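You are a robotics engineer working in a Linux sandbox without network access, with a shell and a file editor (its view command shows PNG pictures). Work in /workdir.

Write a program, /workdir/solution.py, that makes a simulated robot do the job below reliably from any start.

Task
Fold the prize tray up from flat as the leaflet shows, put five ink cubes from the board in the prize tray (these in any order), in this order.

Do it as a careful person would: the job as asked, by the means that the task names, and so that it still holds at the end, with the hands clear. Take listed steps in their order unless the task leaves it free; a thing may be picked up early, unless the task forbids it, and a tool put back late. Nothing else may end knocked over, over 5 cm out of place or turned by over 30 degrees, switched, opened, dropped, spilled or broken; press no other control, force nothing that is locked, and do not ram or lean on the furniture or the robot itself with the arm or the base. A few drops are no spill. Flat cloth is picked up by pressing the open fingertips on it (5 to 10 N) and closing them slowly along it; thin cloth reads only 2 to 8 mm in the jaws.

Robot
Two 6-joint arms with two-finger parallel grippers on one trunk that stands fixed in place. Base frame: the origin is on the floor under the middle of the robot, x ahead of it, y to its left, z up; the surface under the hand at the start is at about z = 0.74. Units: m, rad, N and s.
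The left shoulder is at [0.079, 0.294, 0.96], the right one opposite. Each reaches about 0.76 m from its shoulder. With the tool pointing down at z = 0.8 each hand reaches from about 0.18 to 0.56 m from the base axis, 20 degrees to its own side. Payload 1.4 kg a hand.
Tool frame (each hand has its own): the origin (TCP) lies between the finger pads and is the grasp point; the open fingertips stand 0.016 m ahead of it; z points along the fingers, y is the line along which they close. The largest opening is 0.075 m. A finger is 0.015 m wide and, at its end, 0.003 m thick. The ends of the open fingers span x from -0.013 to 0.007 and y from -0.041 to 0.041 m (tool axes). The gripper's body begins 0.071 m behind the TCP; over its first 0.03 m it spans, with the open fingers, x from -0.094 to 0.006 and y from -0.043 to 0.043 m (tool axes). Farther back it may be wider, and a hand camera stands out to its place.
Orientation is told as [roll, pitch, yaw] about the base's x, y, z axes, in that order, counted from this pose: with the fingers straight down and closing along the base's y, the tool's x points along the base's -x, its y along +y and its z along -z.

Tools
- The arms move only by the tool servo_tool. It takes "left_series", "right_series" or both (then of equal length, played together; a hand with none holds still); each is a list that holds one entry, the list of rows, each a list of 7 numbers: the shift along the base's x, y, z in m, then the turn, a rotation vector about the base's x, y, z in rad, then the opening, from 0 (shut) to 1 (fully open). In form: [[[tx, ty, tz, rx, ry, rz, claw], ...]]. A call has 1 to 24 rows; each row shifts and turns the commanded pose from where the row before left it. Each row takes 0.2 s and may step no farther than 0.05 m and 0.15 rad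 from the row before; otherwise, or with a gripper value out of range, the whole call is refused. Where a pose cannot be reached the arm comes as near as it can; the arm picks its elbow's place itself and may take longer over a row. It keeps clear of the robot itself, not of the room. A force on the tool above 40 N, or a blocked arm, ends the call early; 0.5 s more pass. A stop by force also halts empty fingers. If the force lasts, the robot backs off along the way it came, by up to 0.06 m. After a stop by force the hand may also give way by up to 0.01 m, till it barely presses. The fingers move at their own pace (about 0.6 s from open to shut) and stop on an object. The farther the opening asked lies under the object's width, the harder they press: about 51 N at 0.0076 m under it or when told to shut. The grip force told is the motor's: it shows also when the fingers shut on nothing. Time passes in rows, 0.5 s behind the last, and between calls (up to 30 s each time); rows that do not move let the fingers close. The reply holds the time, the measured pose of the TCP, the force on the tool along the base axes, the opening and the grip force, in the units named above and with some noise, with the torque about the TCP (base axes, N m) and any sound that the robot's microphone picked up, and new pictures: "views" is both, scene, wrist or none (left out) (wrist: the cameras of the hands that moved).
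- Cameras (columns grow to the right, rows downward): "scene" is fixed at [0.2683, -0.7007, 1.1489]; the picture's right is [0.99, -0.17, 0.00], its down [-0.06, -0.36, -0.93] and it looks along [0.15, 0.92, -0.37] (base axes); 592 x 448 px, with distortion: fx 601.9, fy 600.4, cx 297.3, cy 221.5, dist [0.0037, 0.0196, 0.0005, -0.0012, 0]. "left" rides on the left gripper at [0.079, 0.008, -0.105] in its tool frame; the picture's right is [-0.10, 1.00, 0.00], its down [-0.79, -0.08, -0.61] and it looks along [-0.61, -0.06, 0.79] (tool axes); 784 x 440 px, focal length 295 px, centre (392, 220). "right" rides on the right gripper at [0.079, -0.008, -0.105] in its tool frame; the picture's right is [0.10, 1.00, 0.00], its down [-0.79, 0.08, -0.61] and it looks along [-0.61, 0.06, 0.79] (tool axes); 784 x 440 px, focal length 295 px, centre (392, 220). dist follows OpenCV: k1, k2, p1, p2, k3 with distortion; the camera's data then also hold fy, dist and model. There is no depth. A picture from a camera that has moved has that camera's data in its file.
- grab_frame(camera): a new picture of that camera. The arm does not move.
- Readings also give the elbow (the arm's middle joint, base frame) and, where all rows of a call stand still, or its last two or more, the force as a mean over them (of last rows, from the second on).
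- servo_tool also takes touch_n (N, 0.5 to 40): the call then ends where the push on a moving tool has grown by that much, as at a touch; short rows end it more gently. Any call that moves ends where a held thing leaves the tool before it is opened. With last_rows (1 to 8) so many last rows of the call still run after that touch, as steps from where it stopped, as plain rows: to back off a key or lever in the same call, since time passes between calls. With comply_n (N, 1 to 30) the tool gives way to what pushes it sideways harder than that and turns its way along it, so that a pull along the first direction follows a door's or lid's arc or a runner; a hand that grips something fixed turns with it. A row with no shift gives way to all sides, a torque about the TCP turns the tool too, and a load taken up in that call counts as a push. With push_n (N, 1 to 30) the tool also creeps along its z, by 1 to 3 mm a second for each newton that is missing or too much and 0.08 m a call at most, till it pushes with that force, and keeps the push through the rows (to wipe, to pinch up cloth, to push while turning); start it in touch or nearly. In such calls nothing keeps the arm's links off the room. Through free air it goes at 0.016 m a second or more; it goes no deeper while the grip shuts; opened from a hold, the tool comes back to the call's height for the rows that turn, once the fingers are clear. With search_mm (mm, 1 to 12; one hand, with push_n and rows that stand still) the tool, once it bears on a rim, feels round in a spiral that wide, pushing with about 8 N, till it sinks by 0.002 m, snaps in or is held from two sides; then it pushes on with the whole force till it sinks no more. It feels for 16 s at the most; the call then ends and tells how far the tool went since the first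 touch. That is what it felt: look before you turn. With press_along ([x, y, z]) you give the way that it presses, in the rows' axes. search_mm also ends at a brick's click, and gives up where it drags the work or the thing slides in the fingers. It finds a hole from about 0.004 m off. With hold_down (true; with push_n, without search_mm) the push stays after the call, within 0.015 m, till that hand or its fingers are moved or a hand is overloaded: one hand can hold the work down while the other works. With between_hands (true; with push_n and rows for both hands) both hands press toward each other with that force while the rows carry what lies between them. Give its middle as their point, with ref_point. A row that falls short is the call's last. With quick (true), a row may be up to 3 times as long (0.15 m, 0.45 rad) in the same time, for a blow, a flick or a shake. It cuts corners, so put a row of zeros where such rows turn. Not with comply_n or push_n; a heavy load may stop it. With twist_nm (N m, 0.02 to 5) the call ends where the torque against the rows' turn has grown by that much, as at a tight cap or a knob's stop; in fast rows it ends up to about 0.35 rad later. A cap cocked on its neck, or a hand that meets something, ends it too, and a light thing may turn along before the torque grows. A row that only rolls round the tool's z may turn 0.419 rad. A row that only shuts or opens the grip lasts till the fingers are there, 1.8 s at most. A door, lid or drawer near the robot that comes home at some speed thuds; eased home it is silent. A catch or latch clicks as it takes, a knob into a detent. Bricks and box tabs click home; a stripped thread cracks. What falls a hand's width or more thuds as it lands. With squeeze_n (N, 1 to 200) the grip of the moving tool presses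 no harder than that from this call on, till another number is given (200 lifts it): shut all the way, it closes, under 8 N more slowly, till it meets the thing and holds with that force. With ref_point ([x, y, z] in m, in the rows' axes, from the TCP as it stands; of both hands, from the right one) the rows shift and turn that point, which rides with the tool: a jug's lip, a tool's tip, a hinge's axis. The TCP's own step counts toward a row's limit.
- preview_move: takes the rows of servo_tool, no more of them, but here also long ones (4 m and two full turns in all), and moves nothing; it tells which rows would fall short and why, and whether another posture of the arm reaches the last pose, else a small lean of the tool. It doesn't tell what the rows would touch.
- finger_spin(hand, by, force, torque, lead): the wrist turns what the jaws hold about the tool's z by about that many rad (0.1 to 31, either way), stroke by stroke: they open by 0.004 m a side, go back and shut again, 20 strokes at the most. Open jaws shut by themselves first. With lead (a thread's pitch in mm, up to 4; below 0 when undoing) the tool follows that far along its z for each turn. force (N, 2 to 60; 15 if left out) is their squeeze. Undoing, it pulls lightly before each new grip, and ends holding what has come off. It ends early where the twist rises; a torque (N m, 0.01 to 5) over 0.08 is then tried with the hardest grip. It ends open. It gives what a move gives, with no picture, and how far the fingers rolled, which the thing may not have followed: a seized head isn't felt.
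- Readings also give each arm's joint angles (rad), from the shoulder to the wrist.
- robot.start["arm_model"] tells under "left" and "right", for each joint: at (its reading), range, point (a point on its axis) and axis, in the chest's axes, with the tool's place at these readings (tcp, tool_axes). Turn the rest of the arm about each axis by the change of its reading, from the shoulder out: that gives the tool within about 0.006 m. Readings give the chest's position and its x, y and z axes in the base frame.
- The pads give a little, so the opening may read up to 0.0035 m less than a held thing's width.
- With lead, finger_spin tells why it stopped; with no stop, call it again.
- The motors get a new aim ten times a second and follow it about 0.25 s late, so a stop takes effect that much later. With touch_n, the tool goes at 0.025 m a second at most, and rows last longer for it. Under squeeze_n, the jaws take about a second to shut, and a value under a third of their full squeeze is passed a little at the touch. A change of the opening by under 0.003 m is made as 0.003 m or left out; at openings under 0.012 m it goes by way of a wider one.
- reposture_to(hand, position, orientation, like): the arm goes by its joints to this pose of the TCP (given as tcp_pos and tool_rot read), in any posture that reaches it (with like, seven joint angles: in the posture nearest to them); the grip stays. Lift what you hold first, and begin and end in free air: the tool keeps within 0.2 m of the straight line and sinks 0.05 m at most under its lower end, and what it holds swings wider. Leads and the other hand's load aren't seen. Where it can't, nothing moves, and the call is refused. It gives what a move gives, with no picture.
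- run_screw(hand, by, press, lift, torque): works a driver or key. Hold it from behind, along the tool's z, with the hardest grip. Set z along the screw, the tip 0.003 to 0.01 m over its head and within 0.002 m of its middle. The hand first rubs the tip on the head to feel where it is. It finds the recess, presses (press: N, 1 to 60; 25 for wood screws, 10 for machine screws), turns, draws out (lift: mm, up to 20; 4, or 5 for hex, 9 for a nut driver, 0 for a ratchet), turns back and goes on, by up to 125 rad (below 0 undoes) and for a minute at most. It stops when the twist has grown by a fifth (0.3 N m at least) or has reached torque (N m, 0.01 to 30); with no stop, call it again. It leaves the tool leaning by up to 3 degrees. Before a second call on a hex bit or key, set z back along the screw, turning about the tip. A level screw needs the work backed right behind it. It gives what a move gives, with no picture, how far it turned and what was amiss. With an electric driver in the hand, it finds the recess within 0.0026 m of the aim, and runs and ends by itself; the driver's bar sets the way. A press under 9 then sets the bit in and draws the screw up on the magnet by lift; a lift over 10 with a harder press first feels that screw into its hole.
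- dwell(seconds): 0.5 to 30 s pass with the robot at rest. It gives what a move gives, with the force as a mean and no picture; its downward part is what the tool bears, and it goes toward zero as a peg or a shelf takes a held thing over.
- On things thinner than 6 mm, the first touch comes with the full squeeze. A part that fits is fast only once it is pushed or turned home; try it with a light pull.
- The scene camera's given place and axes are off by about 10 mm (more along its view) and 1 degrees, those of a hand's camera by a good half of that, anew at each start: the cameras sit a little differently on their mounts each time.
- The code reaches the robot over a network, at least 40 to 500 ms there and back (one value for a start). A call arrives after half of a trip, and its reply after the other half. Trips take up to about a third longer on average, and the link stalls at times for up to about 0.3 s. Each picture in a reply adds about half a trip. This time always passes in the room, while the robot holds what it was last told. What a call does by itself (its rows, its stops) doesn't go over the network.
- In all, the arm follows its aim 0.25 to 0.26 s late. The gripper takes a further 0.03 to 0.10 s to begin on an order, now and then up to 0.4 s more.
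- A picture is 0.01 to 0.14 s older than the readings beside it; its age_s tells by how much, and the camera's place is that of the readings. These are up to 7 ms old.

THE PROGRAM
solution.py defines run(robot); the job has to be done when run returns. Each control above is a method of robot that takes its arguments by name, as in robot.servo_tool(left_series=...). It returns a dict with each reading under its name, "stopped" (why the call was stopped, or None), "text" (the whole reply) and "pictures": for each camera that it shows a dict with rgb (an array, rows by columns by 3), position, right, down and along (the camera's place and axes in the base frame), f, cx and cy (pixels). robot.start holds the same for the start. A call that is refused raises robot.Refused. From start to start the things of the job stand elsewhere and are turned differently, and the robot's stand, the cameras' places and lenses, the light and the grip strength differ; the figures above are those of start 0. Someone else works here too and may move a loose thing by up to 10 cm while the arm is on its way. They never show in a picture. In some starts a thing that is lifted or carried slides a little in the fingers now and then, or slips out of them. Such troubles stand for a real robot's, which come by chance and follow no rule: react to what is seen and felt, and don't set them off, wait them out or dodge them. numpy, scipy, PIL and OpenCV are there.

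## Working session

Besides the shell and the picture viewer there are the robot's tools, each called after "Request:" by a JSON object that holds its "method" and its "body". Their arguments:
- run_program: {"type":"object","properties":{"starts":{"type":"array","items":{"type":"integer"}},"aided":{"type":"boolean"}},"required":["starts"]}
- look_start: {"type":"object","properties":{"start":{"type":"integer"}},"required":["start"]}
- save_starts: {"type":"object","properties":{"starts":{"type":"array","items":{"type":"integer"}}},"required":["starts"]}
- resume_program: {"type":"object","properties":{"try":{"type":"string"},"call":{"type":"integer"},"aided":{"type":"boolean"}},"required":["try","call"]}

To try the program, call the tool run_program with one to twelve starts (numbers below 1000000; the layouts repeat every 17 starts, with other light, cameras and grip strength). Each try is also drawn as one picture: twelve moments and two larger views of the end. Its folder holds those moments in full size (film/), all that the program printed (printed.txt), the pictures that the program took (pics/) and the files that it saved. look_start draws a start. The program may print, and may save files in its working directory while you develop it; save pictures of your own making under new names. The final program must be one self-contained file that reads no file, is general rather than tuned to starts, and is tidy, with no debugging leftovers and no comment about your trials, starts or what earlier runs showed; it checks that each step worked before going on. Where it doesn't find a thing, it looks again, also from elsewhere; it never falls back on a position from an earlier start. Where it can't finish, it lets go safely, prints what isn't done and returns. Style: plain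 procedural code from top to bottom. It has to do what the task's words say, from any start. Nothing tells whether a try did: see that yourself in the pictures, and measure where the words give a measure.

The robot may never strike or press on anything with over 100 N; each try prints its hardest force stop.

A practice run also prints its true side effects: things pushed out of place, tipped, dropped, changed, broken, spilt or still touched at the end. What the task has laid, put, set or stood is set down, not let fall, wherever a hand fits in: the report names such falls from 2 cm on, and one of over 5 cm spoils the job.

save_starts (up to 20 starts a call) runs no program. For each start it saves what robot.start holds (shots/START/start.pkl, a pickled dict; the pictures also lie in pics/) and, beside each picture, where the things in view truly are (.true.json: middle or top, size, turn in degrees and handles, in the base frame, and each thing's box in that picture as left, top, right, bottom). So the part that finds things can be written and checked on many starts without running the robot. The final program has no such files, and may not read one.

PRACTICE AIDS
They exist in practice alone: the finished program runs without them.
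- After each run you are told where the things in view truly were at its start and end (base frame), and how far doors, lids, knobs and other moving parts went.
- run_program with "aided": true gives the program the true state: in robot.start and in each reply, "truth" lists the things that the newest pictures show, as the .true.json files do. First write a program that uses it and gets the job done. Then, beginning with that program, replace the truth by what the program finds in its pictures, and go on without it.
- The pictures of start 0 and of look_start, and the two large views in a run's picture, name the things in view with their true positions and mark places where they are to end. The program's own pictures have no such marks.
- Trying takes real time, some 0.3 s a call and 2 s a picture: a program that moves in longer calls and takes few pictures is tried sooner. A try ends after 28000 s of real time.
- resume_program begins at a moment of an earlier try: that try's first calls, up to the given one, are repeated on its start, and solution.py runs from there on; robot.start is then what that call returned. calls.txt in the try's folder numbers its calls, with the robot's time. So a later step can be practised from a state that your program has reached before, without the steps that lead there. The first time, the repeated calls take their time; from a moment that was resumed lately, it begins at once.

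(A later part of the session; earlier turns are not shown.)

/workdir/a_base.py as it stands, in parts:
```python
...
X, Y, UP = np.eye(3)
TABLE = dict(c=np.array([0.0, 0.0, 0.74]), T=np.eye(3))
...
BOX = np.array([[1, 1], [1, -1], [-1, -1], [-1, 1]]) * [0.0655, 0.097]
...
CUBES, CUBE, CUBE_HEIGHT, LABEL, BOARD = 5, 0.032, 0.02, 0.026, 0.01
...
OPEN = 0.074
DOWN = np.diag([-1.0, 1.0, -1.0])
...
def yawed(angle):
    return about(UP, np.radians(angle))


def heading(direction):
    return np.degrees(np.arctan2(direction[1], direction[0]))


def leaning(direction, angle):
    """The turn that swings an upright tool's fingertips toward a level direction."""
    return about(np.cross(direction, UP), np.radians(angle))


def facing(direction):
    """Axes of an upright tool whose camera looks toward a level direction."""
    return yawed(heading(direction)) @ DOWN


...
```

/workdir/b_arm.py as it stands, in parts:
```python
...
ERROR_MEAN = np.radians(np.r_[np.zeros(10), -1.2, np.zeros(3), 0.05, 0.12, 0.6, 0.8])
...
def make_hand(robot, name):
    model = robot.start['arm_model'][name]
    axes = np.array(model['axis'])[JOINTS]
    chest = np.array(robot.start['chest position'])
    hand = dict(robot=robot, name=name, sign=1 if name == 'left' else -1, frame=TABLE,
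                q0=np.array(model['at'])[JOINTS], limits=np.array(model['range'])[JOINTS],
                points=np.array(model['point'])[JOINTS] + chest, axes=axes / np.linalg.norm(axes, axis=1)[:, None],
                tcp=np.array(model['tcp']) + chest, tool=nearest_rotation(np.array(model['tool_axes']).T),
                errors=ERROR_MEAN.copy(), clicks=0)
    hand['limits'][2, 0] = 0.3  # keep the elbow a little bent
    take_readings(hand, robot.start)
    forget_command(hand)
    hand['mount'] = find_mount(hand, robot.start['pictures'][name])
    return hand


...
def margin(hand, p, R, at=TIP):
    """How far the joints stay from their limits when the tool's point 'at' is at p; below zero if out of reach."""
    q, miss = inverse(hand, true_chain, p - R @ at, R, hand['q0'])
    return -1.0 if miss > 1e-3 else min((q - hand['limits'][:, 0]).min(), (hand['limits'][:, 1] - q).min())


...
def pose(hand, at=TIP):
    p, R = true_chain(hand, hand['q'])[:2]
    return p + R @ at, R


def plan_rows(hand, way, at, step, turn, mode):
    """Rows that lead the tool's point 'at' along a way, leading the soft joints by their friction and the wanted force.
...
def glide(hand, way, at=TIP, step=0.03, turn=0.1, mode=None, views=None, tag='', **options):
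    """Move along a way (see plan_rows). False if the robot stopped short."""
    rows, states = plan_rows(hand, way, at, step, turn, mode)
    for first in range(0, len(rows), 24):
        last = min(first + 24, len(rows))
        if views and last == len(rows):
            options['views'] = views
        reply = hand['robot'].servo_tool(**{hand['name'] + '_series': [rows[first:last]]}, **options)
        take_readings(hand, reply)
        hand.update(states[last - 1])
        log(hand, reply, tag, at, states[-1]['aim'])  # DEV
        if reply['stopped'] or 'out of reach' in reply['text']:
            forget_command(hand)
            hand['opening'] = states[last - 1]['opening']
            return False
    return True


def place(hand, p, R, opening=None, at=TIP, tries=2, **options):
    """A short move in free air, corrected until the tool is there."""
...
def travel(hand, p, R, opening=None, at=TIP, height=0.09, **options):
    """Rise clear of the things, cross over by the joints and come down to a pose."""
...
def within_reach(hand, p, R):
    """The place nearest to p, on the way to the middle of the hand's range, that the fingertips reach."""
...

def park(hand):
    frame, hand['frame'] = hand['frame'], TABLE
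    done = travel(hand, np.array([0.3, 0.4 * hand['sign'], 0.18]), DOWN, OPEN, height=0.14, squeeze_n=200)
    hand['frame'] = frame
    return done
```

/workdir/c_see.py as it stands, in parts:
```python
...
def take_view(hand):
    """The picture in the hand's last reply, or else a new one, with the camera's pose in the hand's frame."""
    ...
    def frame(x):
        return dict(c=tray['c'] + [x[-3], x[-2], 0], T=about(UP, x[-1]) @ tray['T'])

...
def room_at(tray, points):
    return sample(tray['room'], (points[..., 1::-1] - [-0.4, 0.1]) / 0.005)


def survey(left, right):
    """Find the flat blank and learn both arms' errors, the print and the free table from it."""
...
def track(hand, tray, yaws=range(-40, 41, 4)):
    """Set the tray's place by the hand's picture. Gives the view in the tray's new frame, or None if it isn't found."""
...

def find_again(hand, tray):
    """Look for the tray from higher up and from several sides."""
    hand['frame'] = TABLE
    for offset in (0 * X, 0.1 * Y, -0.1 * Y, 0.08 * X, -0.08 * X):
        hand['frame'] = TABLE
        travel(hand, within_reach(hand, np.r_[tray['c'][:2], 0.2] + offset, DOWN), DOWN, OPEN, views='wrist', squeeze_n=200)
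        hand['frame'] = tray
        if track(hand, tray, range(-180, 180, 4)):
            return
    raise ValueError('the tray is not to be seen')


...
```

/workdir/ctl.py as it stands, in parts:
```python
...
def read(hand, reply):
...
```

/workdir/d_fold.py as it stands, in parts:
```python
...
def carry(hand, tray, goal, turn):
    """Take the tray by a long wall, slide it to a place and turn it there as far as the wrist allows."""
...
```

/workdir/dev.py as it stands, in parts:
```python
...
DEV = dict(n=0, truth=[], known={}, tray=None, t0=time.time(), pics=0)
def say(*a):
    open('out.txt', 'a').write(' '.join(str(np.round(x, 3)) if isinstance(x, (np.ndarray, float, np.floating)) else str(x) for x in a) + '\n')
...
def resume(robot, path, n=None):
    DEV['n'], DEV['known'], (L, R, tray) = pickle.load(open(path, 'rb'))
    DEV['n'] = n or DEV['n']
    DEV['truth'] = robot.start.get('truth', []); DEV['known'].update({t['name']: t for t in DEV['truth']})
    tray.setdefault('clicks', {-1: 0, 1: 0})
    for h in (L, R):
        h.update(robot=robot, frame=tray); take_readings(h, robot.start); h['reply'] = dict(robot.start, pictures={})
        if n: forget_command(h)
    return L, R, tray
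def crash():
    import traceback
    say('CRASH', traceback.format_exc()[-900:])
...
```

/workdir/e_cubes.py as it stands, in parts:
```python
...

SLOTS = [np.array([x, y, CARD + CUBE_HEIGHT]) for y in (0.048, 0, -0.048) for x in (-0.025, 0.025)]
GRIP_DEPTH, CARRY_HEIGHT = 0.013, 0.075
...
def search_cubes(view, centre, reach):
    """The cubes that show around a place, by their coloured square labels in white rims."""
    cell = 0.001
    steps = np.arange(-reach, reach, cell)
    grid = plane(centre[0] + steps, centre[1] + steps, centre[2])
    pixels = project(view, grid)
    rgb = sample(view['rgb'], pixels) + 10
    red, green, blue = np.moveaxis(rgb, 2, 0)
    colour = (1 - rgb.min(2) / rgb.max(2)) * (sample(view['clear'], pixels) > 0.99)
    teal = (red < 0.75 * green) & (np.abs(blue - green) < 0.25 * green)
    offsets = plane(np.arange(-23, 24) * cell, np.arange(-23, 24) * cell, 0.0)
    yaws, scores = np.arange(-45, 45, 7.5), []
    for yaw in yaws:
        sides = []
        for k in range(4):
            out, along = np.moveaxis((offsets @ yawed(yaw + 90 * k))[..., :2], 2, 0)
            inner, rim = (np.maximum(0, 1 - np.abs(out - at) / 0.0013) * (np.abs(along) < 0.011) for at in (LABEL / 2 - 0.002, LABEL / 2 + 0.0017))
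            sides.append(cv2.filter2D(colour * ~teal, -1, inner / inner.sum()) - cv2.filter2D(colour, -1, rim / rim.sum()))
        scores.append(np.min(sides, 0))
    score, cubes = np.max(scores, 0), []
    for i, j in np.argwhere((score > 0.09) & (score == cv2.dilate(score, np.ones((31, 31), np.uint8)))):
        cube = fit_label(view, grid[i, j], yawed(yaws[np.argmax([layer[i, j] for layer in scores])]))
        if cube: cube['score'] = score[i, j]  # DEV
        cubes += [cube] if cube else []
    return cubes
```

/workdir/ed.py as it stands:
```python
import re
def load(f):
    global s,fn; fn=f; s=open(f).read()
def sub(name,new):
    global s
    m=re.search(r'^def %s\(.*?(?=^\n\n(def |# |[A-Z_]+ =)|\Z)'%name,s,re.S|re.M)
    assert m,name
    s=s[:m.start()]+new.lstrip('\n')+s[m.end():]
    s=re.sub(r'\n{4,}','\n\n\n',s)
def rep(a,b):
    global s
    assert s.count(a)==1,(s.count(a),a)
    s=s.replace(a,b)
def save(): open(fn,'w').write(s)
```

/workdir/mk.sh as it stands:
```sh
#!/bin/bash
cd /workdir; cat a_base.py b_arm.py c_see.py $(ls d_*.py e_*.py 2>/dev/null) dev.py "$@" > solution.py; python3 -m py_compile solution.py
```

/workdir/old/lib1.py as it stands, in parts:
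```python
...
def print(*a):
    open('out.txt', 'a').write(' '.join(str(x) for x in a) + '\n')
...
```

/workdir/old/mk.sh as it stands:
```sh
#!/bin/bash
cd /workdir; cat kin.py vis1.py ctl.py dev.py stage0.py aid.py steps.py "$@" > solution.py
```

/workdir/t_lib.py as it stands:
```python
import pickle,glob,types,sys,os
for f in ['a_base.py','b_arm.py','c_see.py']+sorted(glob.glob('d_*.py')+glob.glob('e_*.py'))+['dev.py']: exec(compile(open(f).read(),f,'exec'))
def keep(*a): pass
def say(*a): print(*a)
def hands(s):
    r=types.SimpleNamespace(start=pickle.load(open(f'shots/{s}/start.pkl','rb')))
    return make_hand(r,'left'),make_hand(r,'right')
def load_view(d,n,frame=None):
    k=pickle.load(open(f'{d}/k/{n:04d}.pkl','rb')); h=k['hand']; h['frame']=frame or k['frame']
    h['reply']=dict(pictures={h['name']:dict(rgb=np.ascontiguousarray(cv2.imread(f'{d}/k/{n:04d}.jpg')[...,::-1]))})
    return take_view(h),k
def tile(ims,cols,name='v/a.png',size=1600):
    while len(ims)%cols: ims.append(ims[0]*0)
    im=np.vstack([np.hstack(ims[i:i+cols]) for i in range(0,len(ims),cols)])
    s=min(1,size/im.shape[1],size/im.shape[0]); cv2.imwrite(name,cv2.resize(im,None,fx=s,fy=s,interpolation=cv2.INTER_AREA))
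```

```bash
cd /workdir; sed -i 's/score > 0.09/score > 0.07/' e_cubes.py; cat >> e_cubes.py <<'EOF'


def add_new(cubes, seen):
    for cube in seen:
        if all(np.linalg.norm((cube['c'] - other['c'])[:2]) > 0.027 for other in cubes):
            cubes.append(cube)


def lies_in(tray, point):
    """Whether a point that is given in the tray's frame lies between its walls."""
    return (np.abs(point[:2]) < BOX[0]).all()


def take_turn(hands, hand):
    """Get the other hand out of the way."""
    for other in hands:
        if other is not hand and not other['parked']:
            park(other)


def cubes_in_tray(hands, tray):
    """Look into the tray from several stands. Gives the cubes in it, in its frame."""
    hand = hands[int(tray['c'][1] < 0.08)]
    take_turn(hands, hand)
    hand['frame'], cubes = tray, []
    for x, y in ((0.06, 0), (0.04, 0.05), (0.08, -0.05)):
        R = tray['T'].T @ DOWN
        travel(hand, within_reach(hand, tray['T'].T @ [x, y, 0.12], R), R, OPEN, views='wrist', squeeze_n=200)
        view = track(hand, tray)
        if not view:
            find_again(hand, tray)
            continue
        add_new(cubes, [cube for cube in search_cubes(view, SLOTS[0] * UP, 0.1) if lies_in(tray, cube['c'])])
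        say('inside', DEV['track'], [(cube['c'] * 1000).round().tolist() for cube in cubes])  # DEV
        if len(cubes) == CUBES:
            break
    return cubes


def find_cubes(hands, tray, wanted):
    """Look the table over, stand by stand, until the wanted number of cubes outside the tray is known."""
    cubes = []
    stands = ((0.4, 0.14, 0), (0.5, 0.2, 12), (0.49, 0.04, 12), (0.31, 0.18, -15), (0.33, 0.03, -15), (0.42, 0.3, 0), (0.54, 0.12, 25))
    for hand, (x, y, pitch) in itertools.product(hands[::-1], stands):
        take_turn(hands, hand)
        hand['frame'], R = TABLE, leaning(X, pitch) @ DOWN
        stand = within_reach(hand, np.array([x, y * hand['sign'], 0.14]), R)
        if stand is None:
            continue
        travel(hand, stand, R, OPEN, height=0.12, views='wrist', squeeze_n=200)
        seen = search_cubes(take_view(hand), np.r_[stand[:2] + [0.02, 0], BOARD + CUBE_HEIGHT], 0.18)
        add_new(cubes, [cube for cube in seen if not lies_in(tray, (TABLE['c'] + cube['c'] - tray['c']) @ tray['T'])])
        say(DEV['n'], 'cubes', [np.r_[cube['c'] * 1000, 100 * cube['score']].round().tolist() for cube in cubes])  # DEV
        if len(cubes) >= wanted:
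            break
    return cubes


def ease(hand, frame, top, direction, lean):
    """How well a hand reaches a cube whose top is at a place, looking and leaning in a direction; below zero if not at all."""
    hand['frame'], R = frame, leaning(direction, lean) @ facing(direction)
    spare = margin(hand, top - GRIP_DEPTH * UP, R)
    if spare > 0:
        spare = min(spare, margin(hand, np.r_[top[:2], CARRY_HEIGHT], R))
    nearest = min((frame['c'] + frame['T'] @ (top + R @ point))[0] for point in (hand['mount']['eye'], [-0.094, 0, -0.1]))
    return min(spare - 0.06, 0.35) - 4 * max(0, 0.2 - nearest)


def plan_transfer(hands, tray, cubes, slot):
    """The easiest way to bring one of the cubes to a slot: its ease, hand, lean, cube, and directions at both ends."""
    plans = []
    for hand, lean in itertools.product(hands, (0, 12, 22, 30)):
        picks = []
        for cube, k in itertools.product(cubes, range(4)):
            direction = yawed(90 * k) @ cube['T'][:, 0]
            fingers = [cube['c'] + s * 0.03 * np.cross(UP, direction) for s in (-1, 1)]
            crowded = any(np.linalg.norm(other['c'] - finger) < 0.029 for other in cubes if other is not cube for finger in fingers)
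            picks.append((ease(hand, TABLE, cube['c'], direction, lean) - 0.2 * crowded, cube, direction))
        pick = max(picks, key=lambda option: option[0])
        if pick[0] > 0:
            put = max((ease(hand, tray, slot, yawed(yaw + skew) @ X, lean) - 0.002 * abs(skew), yaw + skew)
                      for yaw in range(0, 360, 90) for skew in (0, -18, 18))
            plans.append((min(pick[0], put[0]) * (1 - lean / 60), hand, lean, pick[1], pick[2], yawed(put[1]) @ X))
    return max(plans, key=lambda plan: plan[0], default=(-1,))


def holds_cube(hand):
    return 0.026 < hand['width'] < 0.038 and hand['reply'][hand['name'] + '_grip_force'] > 8


def pick_up(hand, cube, direction, lean):
    """Look at a cube from close by, grip it and lift it. False if it isn't there or isn't held."""
    hand['frame'] = TABLE
    for _ in range(3):
        R = leaning(direction, lean) @ facing(direction)
        travel(hand, cube['c'] + 0.045 * UP, R, 0.056, views='wrist', squeeze_n=200)
        seen = search_cubes(take_view(hand), cube['c'], 0.045)
        if not seen:
            return False
        before = cube['c']
        cube.update(min(seen, key=lambda other: np.linalg.norm(other['c'] - before)))
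        direction = max((yawed(90 * k) @ cube['T'][:, 0] for k in range(4)), key=lambda axis: axis @ direction)
        say(DEV['n'], 'cube', cube['c'] * 1000, before * 1000, cube['score'])  # DEV
        if np.linalg.norm((cube['c'] - before)[:2]) < 0.015:
            break
    R, grip = leaning(direction, lean) @ facing(direction), cube['c'] - GRIP_DEPTH * UP
    if place(hand, cube['c'] + 0.012 * UP, R) and place(hand, grip, R, step=0.012, tag='at cube') and pose(hand)[0][2] < grip[2] + 0.005:
        glide(hand, [(None, None, 0.0), (), ()], squeeze_n=35, tag='gripped')
    if not holds_cube(hand):
        glide(hand, [(None, None, 0.056), (), ()], squeeze_n=200)
    return glide(hand, [(np.r_[pose(hand)[0][:2], CARRY_HEIGHT], R)], mode='free', step=0.02, tag='lifted') and holds_cube(hand)


def set_down(hand, top, R):
    """Lower the held cube until it stands with its top at a place, and let it go. False if it meets something on the way."""
    grip = top - GRIP_DEPTH * UP
    if not (place(hand, grip + 0.045 * UP, R) and place(hand, grip + 0.006 * UP, R, step=0.012, tag='low')):
        return False
    stands = pose(hand)[0][2] < grip[2] + 0.014
    if stands:
        glide(hand, [(grip, None, None, -4 * UP), ()], step=0.005, tag='down')
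        glide(hand, [(*pose(hand), None, -1 * UP), ()])
        glide(hand, [(None, None, 0.044), (), ()], tag='opened')
    glide(hand, [(np.r_[pose(hand)[0][:2], CARRY_HEIGHT], R, None, 0 * UP)], step=0.015, tag='risen')
    return stands


def put_in(hand, tray, slot, direction, lean):
    """Carry the held cube over a slot, make sure of the tray's place and set the cube down there."""
    hand['frame'], R = tray, leaning(direction, lean) @ facing(direction)
    for _ in range(4):
        if ease(hand, tray, slot, direction, lean) < -0.04:
            break
        travel(hand, np.r_[slot[:2], CARRY_HEIGHT], R, height=CARRY_HEIGHT, views='wrist', tag='over')
        if not holds_cube(hand):
            break
        view = track(hand, tray)
        say('tray', DEV['track'])  # DEV
        if not view:
            find_again(hand, tray)
        elif view['moved'] < 0.012 and set_down(hand, slot, R):
            return True
    return False


def move_cube(hands, tray, loose, inside):
    """Bring one of the loose cubes to a free slot. False if that went amiss."""
    free = sorted(SLOTS, key=lambda slot: (-min([0.044] + [np.abs(slot - cube['c'])[:2].max() for cube in inside]), -slot @ tray['T'][1]))
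    for slot in free[:len(SLOTS) - len(inside)]:
        plan = plan_transfer(hands, tray, loose, slot)
        if plan[0] > 0:
            break
    else:
        raise ValueError('no hand reaches both a cube and a free place in the tray')
    _, hand, lean, cube, to_pick, to_put = plan
    say('plan', hand['name'], plan[0], lean, cube['c'], heading(to_pick), slot, heading(tray['T'] @ to_put))  # DEV
    take_turn(hands, hand)
    loose[:] = [other for other in loose if other is not cube]
    if pick_up(hand, cube, to_pick, lean) and put_in(hand, tray, slot, to_put, lean):
        inside.append(dict(c=slot))
        return True
    if holds_cube(hand):
        hand['frame'], R = TABLE, leaning(to_pick, lean) @ facing(to_pick)
        travel(hand, np.r_[cube['c'][:2], CARRY_HEIGHT], R, height=CARRY_HEIGHT)
        set_down(hand, cube['c'], R)
    return False


def fill_tray(hands, tray):
    for _ in range(10):
        inside = cubes_in_tray(hands, tray)
        if len(inside) >= CUBES:
            return
        loose = find_cubes(hands, tray, CUBES - len(inside))
        while loose and len(inside) < CUBES and move_cube(hands, tray, loose, inside):
            pass
    raise ValueError('only %d ink cubes are seen in the tray' % len(inside))


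EOF
python3 - <<'EOF'
exec(open('ed.py').read())
load('b_arm.py')
rep("errors=ERROR_MEAN.copy(), clicks=0)","errors=ERROR_MEAN.copy(), clicks=0, parked=False)")
rep("    rows, states = plan_rows(hand, way, at, step, turn, mode)\n","    rows, states = plan_rows(hand, way, at, step, turn, mode)\n    hand['parked'] = False\n")
sub('park','''
def park(hand):
    frame, hand['frame'] = hand['frame'], TABLE
    hand['parked'] = travel(hand, np.array([0.3, 0.4 * hand['sign'], 0.18]), DOWN, OPEN, height=0.14, squeeze_n=200)
    hand['frame'] = frame
''')
save()
load('c_see.py')
sub('find_again','''
def find_again(hand, tray):
    """Look for the tray from higher up and from several sides."""
    for offset in (0 * X, 0.1 * Y, -0.1 * Y, 0.08 * X, -0.08 * X):
        hand['frame'] = TABLE
        travel(hand, within_reach(hand, np.r_[tray['c'][:2], 0.2] + offset, DOWN), DOWN, views='wrist')
        hand['frame'] = tray
        if track(hand, tray, range(-180, 180, 4)):
            return
    raise ValueError('the tray is not to be seen')
''')
save()
load('dev.py')
rep("        h.update(robot=robot, frame=tray);","        h.update(robot=robot, frame=tray, parked=False);")
save()
EOF
cat > t_pl.py <<'EOF'
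exec(open('t_lib.py').read())
import json,time
for s in range(17):
    L,R=hands(s); T={}
    for f in glob.glob(f'shots/{s}/pics/*.true.json'):
        for t in json.load(open(f))['things']:
            if t['name']=='ink cube': T[tuple(t['centre'][:2])]=t['yaw']
    loose=[dict(c=np.r_[k,0.03],T=yawed(v)) for k,v in T.items()]
    yc=max(0.15,max(k[1] for k in T)+0.17)
    for xc,yc in ((0.385,yc),(0.43,yc+0.04)):
        tray=dict(c=np.array([xc,yc,0.74]),T=yawed(5)); out=[]; t0=time.time(); lo=list(loose); free=list(SLOTS)
        while lo:
            for k,slot in enumerate(free):
                p=plan_transfer((L,R),tray,lo,slot)
                if p[0]>0: break
            else: out.append('FAIL%s'%[tuple((c['c'][:2]*1000).round()) for c in lo]); break
            free.pop(k); lo=[c for c in lo if c is not p[3]]; out.append('%s%d/%.2f'%(p[1]['name'][0],p[2],p[0]))
        print(s,'%.2f'%yc,' '.join(out),'%.0fs'%(time.time()-t0))
EOF
python3 t_pl.py
```

```text
0 0.15 l0/0.32 l12/0.28 l22/0.22 l30/0.17 r12/0.28 8s
0 0.19 l0/0.32 l12/0.28 l22/0.22 l30/0.17 r30/0.17 9s
1 0.15 l30/0.17 r22/0.22 r30/0.17 r12/0.28 r22/0.22 15s
1 0.19 l30/0.17 r30/0.13 r30/0.17 r30/0.11 FAIL[(np.float64(459.0), np.float64(-235.0))] 20s
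2 0.15 l30/0.17 l30/0.15 r22/0.22 r30/0.17 r12/0.28 9s
2 0.19 l30/0.17 l30/0.15 r30/0.13 r30/0.17 r30/0.11 13s
3 0.15 l12/0.28 l12/0.28 r22/0.22 l30/0.17 r12/0.28 8s
3 0.19 l12/0.28 l12/0.28 l30/0.17 l30/0.17 r30/0.17 8s
4 0.15 l22/0.22 l30/0.17 r22/0.22 r30/0.17 r12/0.28 8s
4 0.19 l22/0.22 l30/0.17 r30/0.13 r30/0.17 r30/0.11 11s
5 0.15 l12/0.28 l22/0.22 r22/0.22 r30/0.17 r12/0.28 9s
5 0.19 l12/0.28 l22/0.22 l30/0.17 r30/0.17 r30/0.11 11s
6 0.20 l0/0.35 l0/0.35 l0/0.35 l12/0.28 l12/0.22 8s
6 0.24 l0/0.35 l0/0.35 l0/0.35 l12/0.28 l12/0.22 9s
7 0.15 l12/0.28 l22/0.22 r22/0.22 l22/0.22 r30/0.17 9s
7 0.19 l12/0.28 l22/0.22 l22/0.22 r30/0.17 r30/0.10 11s
8 0.15 l0/0.29 l12/0.28 l22/0.22 l30/0.17 r12/0.28 7s
8 0.19 l0/0.29 l12/0.28 l22/0.22 l30/0.17 r30/0.17 9s
9 0.15 l12/0.28 l12/0.28 l22/0.22 l30/0.17 r12/0.28 8s
9 0.19 l12/0.28 l12/0.28 l22/0.22 l30/0.17 r30/0.17 7s
10 0.15 l12/0.28 l30/0.17 r22/0.22 r30/0.17 r30/0.17 8s
10 0.19 l12/0.28 l30/0.17 l30/0.17 r30/0.17 r30/0.11 12s
11 0.23 l0/0.35 l0/0.35 l0/0.35 l0/0.32 l12/0.28 7s
11 0.27 l0/0.35 l0/0.35 l0/0.35 l0/0.32 l12/0.28 9s
12 0.16 l0/0.35 l12/0.28 l12/0.28 l22/0.22 r12/0.28 8s
12 0.20 l0/0.35 l12/0.28 l12/0.28 l22/0.22 r30/0.17 8s
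13 0.15 l22/0.19 r22/0.22 r30/0.17 r12/0.28 r22/0.22 14s
13 0.19 l22/0.19 r30/0.13 r30/0.17 r30/0.11 FAIL[(np.float64(492.0), np.float64(-202.0))] 18s
14 0.15 r30/0.17 r22/0.22 r30/0.17 r12/0.28 r22/0.22 18s
14 0.19 r30/0.13 r30/0.17 r30/0.11 FAIL[(np.float64(586.0), np.float64(-237.0)), (np.float64(426.0), np.float64(-276.0))] 29s
15 0.15 r30/0.17 r22/0.22 r30/0.17 r12/0.28 r22/0.22 16s
15 0.19 r30/0.13 r30/0.17 r30/0.11 FAIL[(np.float64(515.0), np.float64(-261.0)), (np.float64(437.0), np.float64(-281.0))] 21s
16 0.15 l12/0.28 l30/0.17 r22/0.22 l30/0.17 r12/0.28 8s
16 0.19 l12/0.28 l30/0.17 l30/0.17 r30/0.17 r30/0.11 12s
```

```bash
cd /workdir; python3 - <<'EOF'
exec(open('ed.py').read())
load('e_cubes.py')
rep("for x in (-0.025, 0.025)]","for x in (-0.024, 0.024)]")
rep("(None, None, 0.044), (), ()], tag='opened'","(None, None, 0.042), (), ()], tag='opened'")
rep('''    for slot in free[:len(SLOTS) - len(inside)]:
        plan = plan_transfer(hands, tray, loose, slot)
        if plan[0] > 0:
            break
    else:
        raise ValueError('no hand reaches both a cube and a free place in the tray')
''','''    for slot in free[:2]:
        plan = plan_transfer(hands, tray, loose, slot)
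        if plan[0] > 0:
            break
    else:
        bring_nearer(hands, tray)
        return False
''')
rep('''def move_cube(''','''def bring_nearer(hands, tray):
    """Slide the tray toward where both hands reach into it, as far as the table is free."""
    way = np.linspace(tray['c'], [0.37, 0.1, TABLE['c'][2]], 9)
    clear = room_at(tray, way[:, None] + np.c_[BOX, np.zeros(4)] @ tray['T'].T).min(1) > 0.005
    take_turn(hands, hands[0])
    hands[0]['frame'] = tray
    carry(hands[0], tray, way[np.flatnonzero(np.r_[True, clear[1:]])[-1]], 0)


def move_cube(''')
save()
load('dev.py')
rep("""    return s
def log""","""    if DEV.get('cubes'): s = s.split(' ')[0] + ' ' + ' '.join('%d,%d,%d' % (*[round(1000 * v) for v in t['centre'][:2]], 1000 * t['centre'][2] - 730) + ('t%s' % t['tilt'] if t['tilt'] else '') for t in DEV['truth'] if t['name'] == 'ink cube')
    return s
def log""")
save()
EOF
cat > x6.py <<'EOF'
def run(robot):
    try:
        hands = L, R = make_hand(robot, 'left'), make_hand(robot, 'right')
        tray = survey(L, R)
        DEV['cubes'] = True
        fill_tray(hands, tray)
    except Exception: crash()
EOF
./mk.sh x6.py
```

```text
(no output)
```

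Request:
{"method": "run_program", "body": {"starts": [3,13], "aided": true}}

```text
start 3: the program ran to its end; ended at 330 s after 139 calls; force stops 0; side effects: none; picture: runs/060_start3/film.png
truly, at the start (base frame, m): prize tray middle [0.371, 0.154, 0.741], turned 85.0 degrees; ink cube middle [0.402, -0.154, 0.76], turned 73.0 degrees; prize tray inside top [0.367, 0.154, 0.742], turned 85.0 degrees; ink cube middle [0.308, -0.213, 0.76], turned 74.0 degrees; ink cube middle [0.324, -0.137, 0.76], turned 80.0 degrees; ink cube middle [0.238, -0.158, 0.76], turned 82.0 degrees; ink cube middle [0.386, -0.23, 0.76], turned 81.0 degrees; prize tray left back ear middle [0.276, 0.041, 0.741], turned to 0.0 degrees (shut 90.0, open 0.0); board middle [0.316, -0.175, 0.745], turned 78.0 degrees; prize tray left outer wall middle [0.36, 0.036, 0.741], turned to 0.0 degrees (shut 90.0, open 0.0); prize tray left wall top middle [0.358, 0.012, 0.741], turned to 0.0 degrees (shut 90.0, open 0.0); prize tray left inner wall middle [0.356, -0.012, 0.741], turned to 0.0 degrees (shut 90.0, open 0.0); prize tray back wall middle [0.286, 0.162, 0.741], turned to 0.0 degrees (shut 90.0, open 0.0); leaf-stamped t-shirt middle [0.398, -0.406, 0.77], its own corners (two of the hem, then the upper outer ends) [[0.417, -0.358, 0.742], [0.412, -0.423, 0.741], [0.415, -0.49, 0.741], [0.359, -0.344, 0.741]], the middle of its top edge [0.387, -0.459, 0.767], 21% lying open; prize tray left front ear middle [0.443, 0.026, 0.741], turned to 0.0 degrees (shut 90.0, open 0.0); prize tray front wall middle [0.456, 0.146, 0.741], turned to 0.0 degrees (shut 90.0, open 0.0)
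truly, at the end (base frame, m): prize tray middle [0.371, 0.154, 0.741], turned 85.0 degrees; ink cube middle [0.348, 0.207, 0.752], turned 85.0 degrees; prize tray inside top [0.367, 0.155, 0.742], turned 85.0 degrees; ink cube middle [0.396, 0.203, 0.752], turned -5.0 degrees; ink cube middle [0.346, 0.153, 0.752], turned 175.0 degrees; ink cube middle [0.391, 0.151, 0.752], turned 157.0 degrees; ink cube middle [0.341, 0.106, 0.752], turned 176.0 degrees; leaf-stamped t-shirt middle [0.398, -0.406, 0.77], its own corners (two of the hem, then the upper outer ends) [[0.417, -0.358, 0.742], [0.412, -0.423, 0.741], [0.415, -0.49, 0.741], [0.359, -0.344, 0.741]], the middle of its top edge [0.387, -0.459, 0.767], 21% lying open; prize tray back wall middle [0.286, 0.162, 0.741], turned to 0.1 degrees (shut 90.0, open 0.0); prize tray left back ear middle [0.276, 0.042, 0.741], turned to 0.0 degrees (shut 90.0, open 0.0); prize tray right back ear middle [0.299, 0.283, 0.741], turned to 0.0 degrees (shut 90.0, open 0.0); prize tray left outer wall middle [0.36, 0.037, 0.741], turned to 0.0 degrees (shut 90.0, open 0.0); prize tray right outer wall middle [0.382, 0.272, 0.741], turned to 0.1 degrees (shut 90.0, open 0.0); prize tray left wall top middle [0.358, 0.013, 0.741], turned to -0.0 degrees (shut 90.0, open 0.0); prize tray front wall middle [0.457, 0.146, 0.741], turned to 0.0 degrees (shut 90.0, open 0.0); prize tray right wall top middle [0.385, 0.296, 0.741], turned to -0.0 degrees (shut 90.0, open 0.0)
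truly, parts that move: prize tray left back ear turns from 90 (shut) to 0 (open) degrees: 0 at the start, 0 to 0 on the way, 0 at the end; prize tray left outer wall turns from 90 (shut) to 0 (open) degrees: 0 at the start, 0 to 0.1 on the way, 0 at the end; prize tray left wall top turns from 90 (shut) to 0 (open) degrees: 0 at the start, 0 to 0 on the way, -0 at the end; prize tray left inner wall turns from 90 (shut) to 0 (open) degrees: 0 at the start, 0 to 0 on the way, -0 at the end; prize tray back wall turns from 90 (shut) to 0 (open) degrees: 0 at the start, 0 to 0.1 on the way, 0.1 at the end; prize tray left front ear turns from 90 (shut) to 0 (open) degrees: 0 at the start, 0 to 0 on the way, 0 at the end; prize tray front wall turns from 90 (shut) to 0 (open) degrees: 0 at the start, 0 to 0 on the way, 0 at the end; prize tray right outer wall turns from 90 (shut) to 0 (open) degrees: 0 at the start, 0 to 0.1 on the way, 0.1 at the end

start 13: the program ran to its end; ended at 113 s after 41 calls; force stops 0; side effects: none; picture: runs/060_start13/film.png
truly, at the start (base frame, m): prize tray middle [0.433, 0.167, 0.741], turned -86.0 degrees; ink cube middle [0.501, -0.124, 0.76], turned -100.0 degrees; prize tray inside top [0.437, 0.167, 0.742], turned -86.0 degrees; ink cube middle [0.576, -0.171, 0.76], turned -92.0 degrees; ink cube middle [0.421, -0.116, 0.76], turned -93.0 degrees; ink cube middle [0.413, -0.194, 0.76], turned -101.0 degrees; ink cube middle [0.492, -0.202, 0.76], turned -94.0 degrees; board middle [0.497, -0.163, 0.745], turned -96.0 degrees; prize tray front wall middle [0.348, 0.161, 0.741], turned to 0.0 degrees (shut 90.0, open 0.0); prize tray right front ear middle [0.357, 0.04, 0.741], turned to 0.0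 degrees (shut 90.0, open 0.0); prize tray right inner wall middle [0.444, 0.001, 0.741], turned to 0.0 degrees (shut 90.0, open 0.0); prize tray right wall top middle [0.442, 0.025, 0.741], turned to 0.0 degrees (shut 90.0, open 0.0); prize tray right outer wall middle [0.441, 0.049, 0.741], turned to 0.0 degrees (shut 90.0, open 0.0); leaf-stamped t-shirt middle [0.548, -0.406, 0.77], its own corners (two of the hem, then the upper outer ends) [[0.567, -0.358, 0.742], [0.562, -0.423, 0.741], [0.565, -0.49, 0.741], [0.509, -0.344, 0.741]], the middle of its top edge [0.537, -0.459, 0.767], 21% lying open; prize tray left front ear middle [0.341, 0.282, 0.741], turned to 0.0 degrees (shut 90.0, open 0.0); prize tray right back ear middle [0.525, 0.051, 0.741], turned to 0.0 degrees (shut 90.0, open 0.0)
truly, at the end (base frame, m): prize tray middle [0.434, 0.167, 0.741], turned -86.0 degrees; ink cube middle [0.45, 0.22, 0.752], turned -176.0 degrees; prize tray inside top [0.438, 0.167, 0.742], turned -86.0 degrees; ink cube middle [0.576, -0.171, 0.76], turned -92.0 degrees; ink cube middle [0.413, -0.194, 0.76], turned -101.0 degrees; ink cube middle [0.492, -0.202, 0.76], turned -94.0 degrees; ink cube middle [0.501, -0.124, 0.76], turned -100.0 degrees; prize tray left outer wall middle [0.427, 0.284, 0.741], turned to 0.1 degrees (shut 90.0, open 0.0); prize tray back wall middle [0.519, 0.172, 0.741], turned to 0.1 degrees (shut 90.0, open 0.0); prize tray left wall top middle [0.425, 0.309, 0.741], turned to -0.0 degrees (shut 90.0, open 0.0); prize tray left back ear middle [0.51, 0.293, 0.741], turned to 0.1 degrees (shut 90.0, open 0.0); prize tray left inner wall middle [0.423, 0.333, 0.741], turned to -0.0 degrees (shut 90.0, open 0.0); prize tray front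 wall middle [0.348, 0.161, 0.741], turned to 0.0 degrees (shut 90.0, open 0.0); prize tray left front ear middle [0.342, 0.282, 0.741], turned to 0.0 degrees (shut 90.0, open 0.0); prize tray right outer wall middle [0.441, 0.049, 0.741], turned to 0.0 degrees (shut 90.0, open 0.0); prize tray right back ear middle [0.525, 0.051, 0.741], turned to 0.0 degrees (shut 90.0, open 0.0)
truly, parts that move: prize tray front wall turns from 90 (shut) to 0 (open) degrees: 0 at the start, 0 to 0 on the way, 0 at the end; prize tray right front ear turns from 90 (shut) to 0 (open) degrees: 0 at the start, 0 to 0 on the way, 0 at the end; prize tray right inner wall turns from 90 (shut) to 0 (open) degrees: 0 at the start, 0 to 0 on the way, 0 at the end; prize tray right wall top turns from 90 (shut) to 0 (open) degrees: 0 at the start, 0 to 0 on the way, 0 at the end; prize tray right outer wall turns from 90 (shut) to 0 (open) degrees: 0 at the start, 0 to 0 on the way, 0 at the end; prize tray left front ear turns from 90 (shut) to 0 (open) degrees: 0 at the start, 0 to 0 on the way, 0 at the end; prize tray right back ear turns from 90 (shut) to 0 (open) degrees: 0 at the start, 0 to 0 on the way, 0 at the end; prize tray left outer wall turns from 90 (shut) to 0 (open) degrees: 0 at the start, 0 to 0.1 on the way, 0.1 at the end
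```

```bash
cd /workdir; grep -v "^sight\|^find" runs/060_start3/out.txt | cut -c1-190 | head -44; echo; grep -v "^sight\|^find\|gripped\|opened\|risen\| low \|at cube\| over \|lifted" runs/060_start13/out.txt | cut -c1-170 | head -40
```

```text
inside 0.79 [-0. -1.] -0.0 []
inside 0.85 [0. 1.] 0.1 []
inside 0.42 [ 0. -1.] -0.3 []
23 cubes [[332.0, -140.0, 24.0, 31.0], [394.0, -237.0, 22.0, 54.0], [412.0, -158.0, 23.0, 58.0]]
24 cubes [[332.0, -140.0, 24.0, 31.0], [394.0, -237.0, 22.0, 54.0], [412.0, -158.0, 23.0, 58.0]]
25 cubes [[332.0, -140.0, 24.0, 31.0], [394.0, -237.0, 22.0, 54.0], [412.0, -158.0, 23.0, 58.0]]
26 cubes [[332.0, -140.0, 24.0, 31.0], [394.0, -237.0, 22.0, 54.0], [412.0, -158.0, 23.0, 58.0], [244.0, -161.0, 25.0, 35.0], [315.0, -218.0, 24.0, 33.0]]
plan left 0.28 12 [ 0.244 -0.161  0.025] -99.184 [-0.024  0.048  0.022] -96.208
28 cube [ 248.345 -160.894   25.726] [ 244.408 -160.914   24.732] 0.246
31 at cube l at 248,-161,11 e -1,-0,-2 F 1,-0,1 w55.8 H-1  | 371,154,85 402,-154,30 308,-213,30 324,-137,30 238,-158,30 386,-230,30
32 at cube l at 250,-161,11 e 1,0,-2 F 1,-4,1 w55.8 H-1  | 371,154,85 402,-154,30 308,-213,30 324,-137,30 238,-158,30 386,-230,30
33 gripped l at 250,-161,11 e 2,0,-2 F 2,-4,-0 w31.8 H0  | 371,154,85 402,-154,30 308,-213,30 324,-137,30 237,-158,30 386,-230,30
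34 lifted l at 249,-158,71 e -1,3,-4 F -2,4,-2 w31.8 H1  | 371,154,85 237,-155,89t1 308,-213,30 324,-137,30 386,-230,30 402,-154,30
35 over l at -25,46,80 e -1,-2,5 F 3,-1,-0 w31.8 H0  | 371,154,85 349,201,97 308,-213,30 324,-137,30 386,-230,30 402,-154,30
tray 0.59 [2. 2.] 0.7
37 low l at -26,48,15 e -2,-0,-0 F 1,0,2 w31.8 H1  | 371,154,85 349,206,32t1 308,-213,30 324,-137,30 386,-230,30 402,-154,30
38 low l at -24,49,14 e 0,1,-0 F -1,-1,1 w31.8 H-1  | 371,154,85 351,206,32 308,-213,30 324,-137,30 386,-230,30 402,-154,30
39 down l at -28,50,5 e -4,2,-4 F -1,0,4 w31.8 H-0  | 371,154,85 347,207,22t1 308,-213,30 324,-137,30 386,-230,30 402,-154,30
41 opened l at -30,50,5 e -1,1,0 F -2,1,3 w41.7 H-0  | 371,154,85 348,207,22 308,-213,30 324,-137,30 386,-230,30 402,-154,30
42 risen l at -27,50,75 e 2,-0,-0 F -1,-1,-2 w41.7 H0  | 371,154,85 348,207,22 308,-213,30 324,-137,30 386,-230,30 402,-154,30
plan left 0.222 22 [ 0.332 -0.14   0.024] -10.685 [0.024 0.048 0.022] -95.546
43 cube [ 336.485 -139.915   26.732] [ 331.795 -140.24    23.924] 0.471
46 at cube l at 337,-140,17 e 1,-0,4 F -2,4,2 w55.8 H-0  | 371,154,85 348,207,22 308,-213,30 324,-137,30 386,-230,30 402,-154,30
47 at cube l at 336,-140,12 e -1,-1,-1 F -3,5,1 w55.8 H-1  | 371,154,85 348,207,22 308,-213,30 324,-137,30 386,-230,30 402,-154,30
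48 gripped l at 336,-140,12 e -0,-0,-2 F -2,0,1 w31.8 H0  | 371,154,85 348,207,22 308,-213,30 324,-137,30 386,-230,30 402,-154,30
49 lifted l at 338,-139,69 e 2,1,-6 F -1,1,-1 w31.8 H-1  | 371,154,85 348,207,22 325,-136,87t1 386,-230,30 402,-154,30 308,-213,30
50 over l at 21,46,80 e -3,-2,5 F 0,-0,-0 w31.8 H-1  | 371,154,85 348,207,22 396,199,96 386,-230,30 402,-154,30 308,-213,30
tray 0.59 [-0. -0.] -0.5
53 low l at 23,49,17 e -1,1,2 F 0,0,2 w31.8 H-0  | 371,154,85 348,207,22 398,201,33 386,-230,30 402,-154,30 308,-213,30
54 low l at 23,48,14 e -1,-0,-1 F -5,1,2 w31.8 H0  | 371,154,85 348,207,22 398,201,31 386,-230,30 402,-154,30 308,-213,30
55 down l at 20,49,5 e -4,1,-4 F 1,0,5 w31.8 H-0  | 371,154,85 348,207,22 396,203,22t1 386,-230,30 402,-154,30 308,-213,30
57 opened l at 17,49,5 e -3,-0,0 F 1,0,3 w41.7 H-0  | 372,154,85 348,207,22 396,203,22 386,-230,30 402,-154,30 308,-213,30
58 risen l at 19,49,74 e 2,0,-1 F -1,-1,-1 w42.0 H-0  | 372,154,85 348,207,22 396,203,22 386,-230,30 402,-154,30 308,-213,30
plan right 0.222 22 [ 0.394 -0.237  0.022] -9.558 [-0.024  0.     0.022] 83.944
60 cube [ 396.783 -234.238   24.68 ] [ 394.291 -236.867   22.309] 0.438
62 at cube r at 396,-236,13 e -0,-2,2 F -2,-0,2 w55.8   | 372,154,85 348,207,22 396,203,22 386,-230,30 402,-154,30 308,-213,30
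63 at cube r at 396,-234,12 e -0,1,1 F 3,-0,3 w55.8   | 372,154,85 348,207,22 396,203,22 386,-230,30 402,-154,30 308,-213,30
64 gripped r at 398,-231,12 e 2,3,1 F 0,-0,4 w31.8   | 372,154,85 348,207,22 396,203,22 386,-228,30 402,-154,30 308,-213,30
65 lifted r at 398,-231,75 e -0,-0,-0 F 2,0,-3 w31.8   | 372,154,85 348,207,22 396,203,22 387,-227,93t1 402,-154,30 308,-213,30
66 over r at -24,1,76 e 0,1,1 F -3,-6,0 w31.8   | 372,154,85 348,207,22 396,203,22 349,154,90t1 402,-154,30 308,-213,30
tray 0.66 [-2.  2.] -0.0
69 low r at -24,-2,15 e 0,-2,0 F -3,-4,2 w31.8   | 372,154,85 348,207,22 396,203,22 345,154,29t1 402,-154,30 308,-213,30
70 low r at -24,-0,15 e -0,-0,-0 F -5,-8,1 w31.8   | 372,154,85 348,207,22 396,203,22 347,154,28t1 402,-154,30 308,-213,30
71 down r at -26,-2,7 e -2,-2,-1 F -2,-5,8 w31.8   | 372,154,85 348,207,22 396,203,22 346,153,22t1 402,-154,30 308,-213,30

inside 0.83 [-1. -0.] -0.0 []
inside 0.86 [1. 1.] 0.1 []
inside 0.85 [-1. -1.] -0.2 []
23 cubes [[419.0, -197.0, 21.0, 54.0], [427.0, -117.0, 20.0, 47.0], [509.0, -125.0, 20.0, 15.0], [587.0, -174.0, 20.0, 14.0]]
24 cubes [[419.0, -197.0, 21.0, 54.0], [427.0, -117.0, 20.0, 47.0], [509.0, -125.0, 20.0, 15.0], [587.0, -174.0, 20.0, 14.0], [499.0, -206.0, 21.0, 49.0]]
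plan left 0.175 30 [ 0.427 -0.117  0.02 ] -3.086 [0.024 0.048 0.022] -86.641
26 cube [ 429.521 -116.988   26.895] [ 427.469 -116.503   19.885] 0.28
tray 0.74 [2. 0.] 0.1
38 down l at 21,50,7 e -3,2,-2 F -0,-1,6 w31.9 H-0  | 433,167,-86 450,220,22t1 576,-171,30 413,-194,30 492,-202,30 501,-124,30
CRASH Traceback (most recent call last):
  File "solution.py", line 1469, in run
    fill_tray(hands, tray)
    ~~~~~~~~~^^^^^^^^^^^^^
  File "solution.py", line 1404, in fill_tray
    while loose and len(inside) < CUBES and move_cube(hands, tray, loose, inside):
                                            ~~~~~~~~~^^^^^^^^^^^^^^^^^^^^^^^^^^^^
  File "solution.py", line 1382, in move_cube
    bring_nearer(hands, tray)
    ~~~~~~~~~~~~^^^^^^^^^^^^^
  File "solution.py", line 1371, in bring_nearer
    carry(hands[0], tray, way[np.flatnonzero(np.r_[True, clear[1:]])[-1]], 0)
    ~~~~~^^^^^^^^^^^^^^^^^^^^^^^^^^^^^^^^^^^^^^^^^^^^^^^^^^^^^^^^^^^^^^^^^^^^
  File "solution.py", line 746, in carry
    way = max(ways, key=lambda option: option[0])[1]
          ~~~^^^^^^^^^^^^^^^^^^^^^^^^^^^^^^^^^^^^
ValueError: max() iterable argument is empty
```

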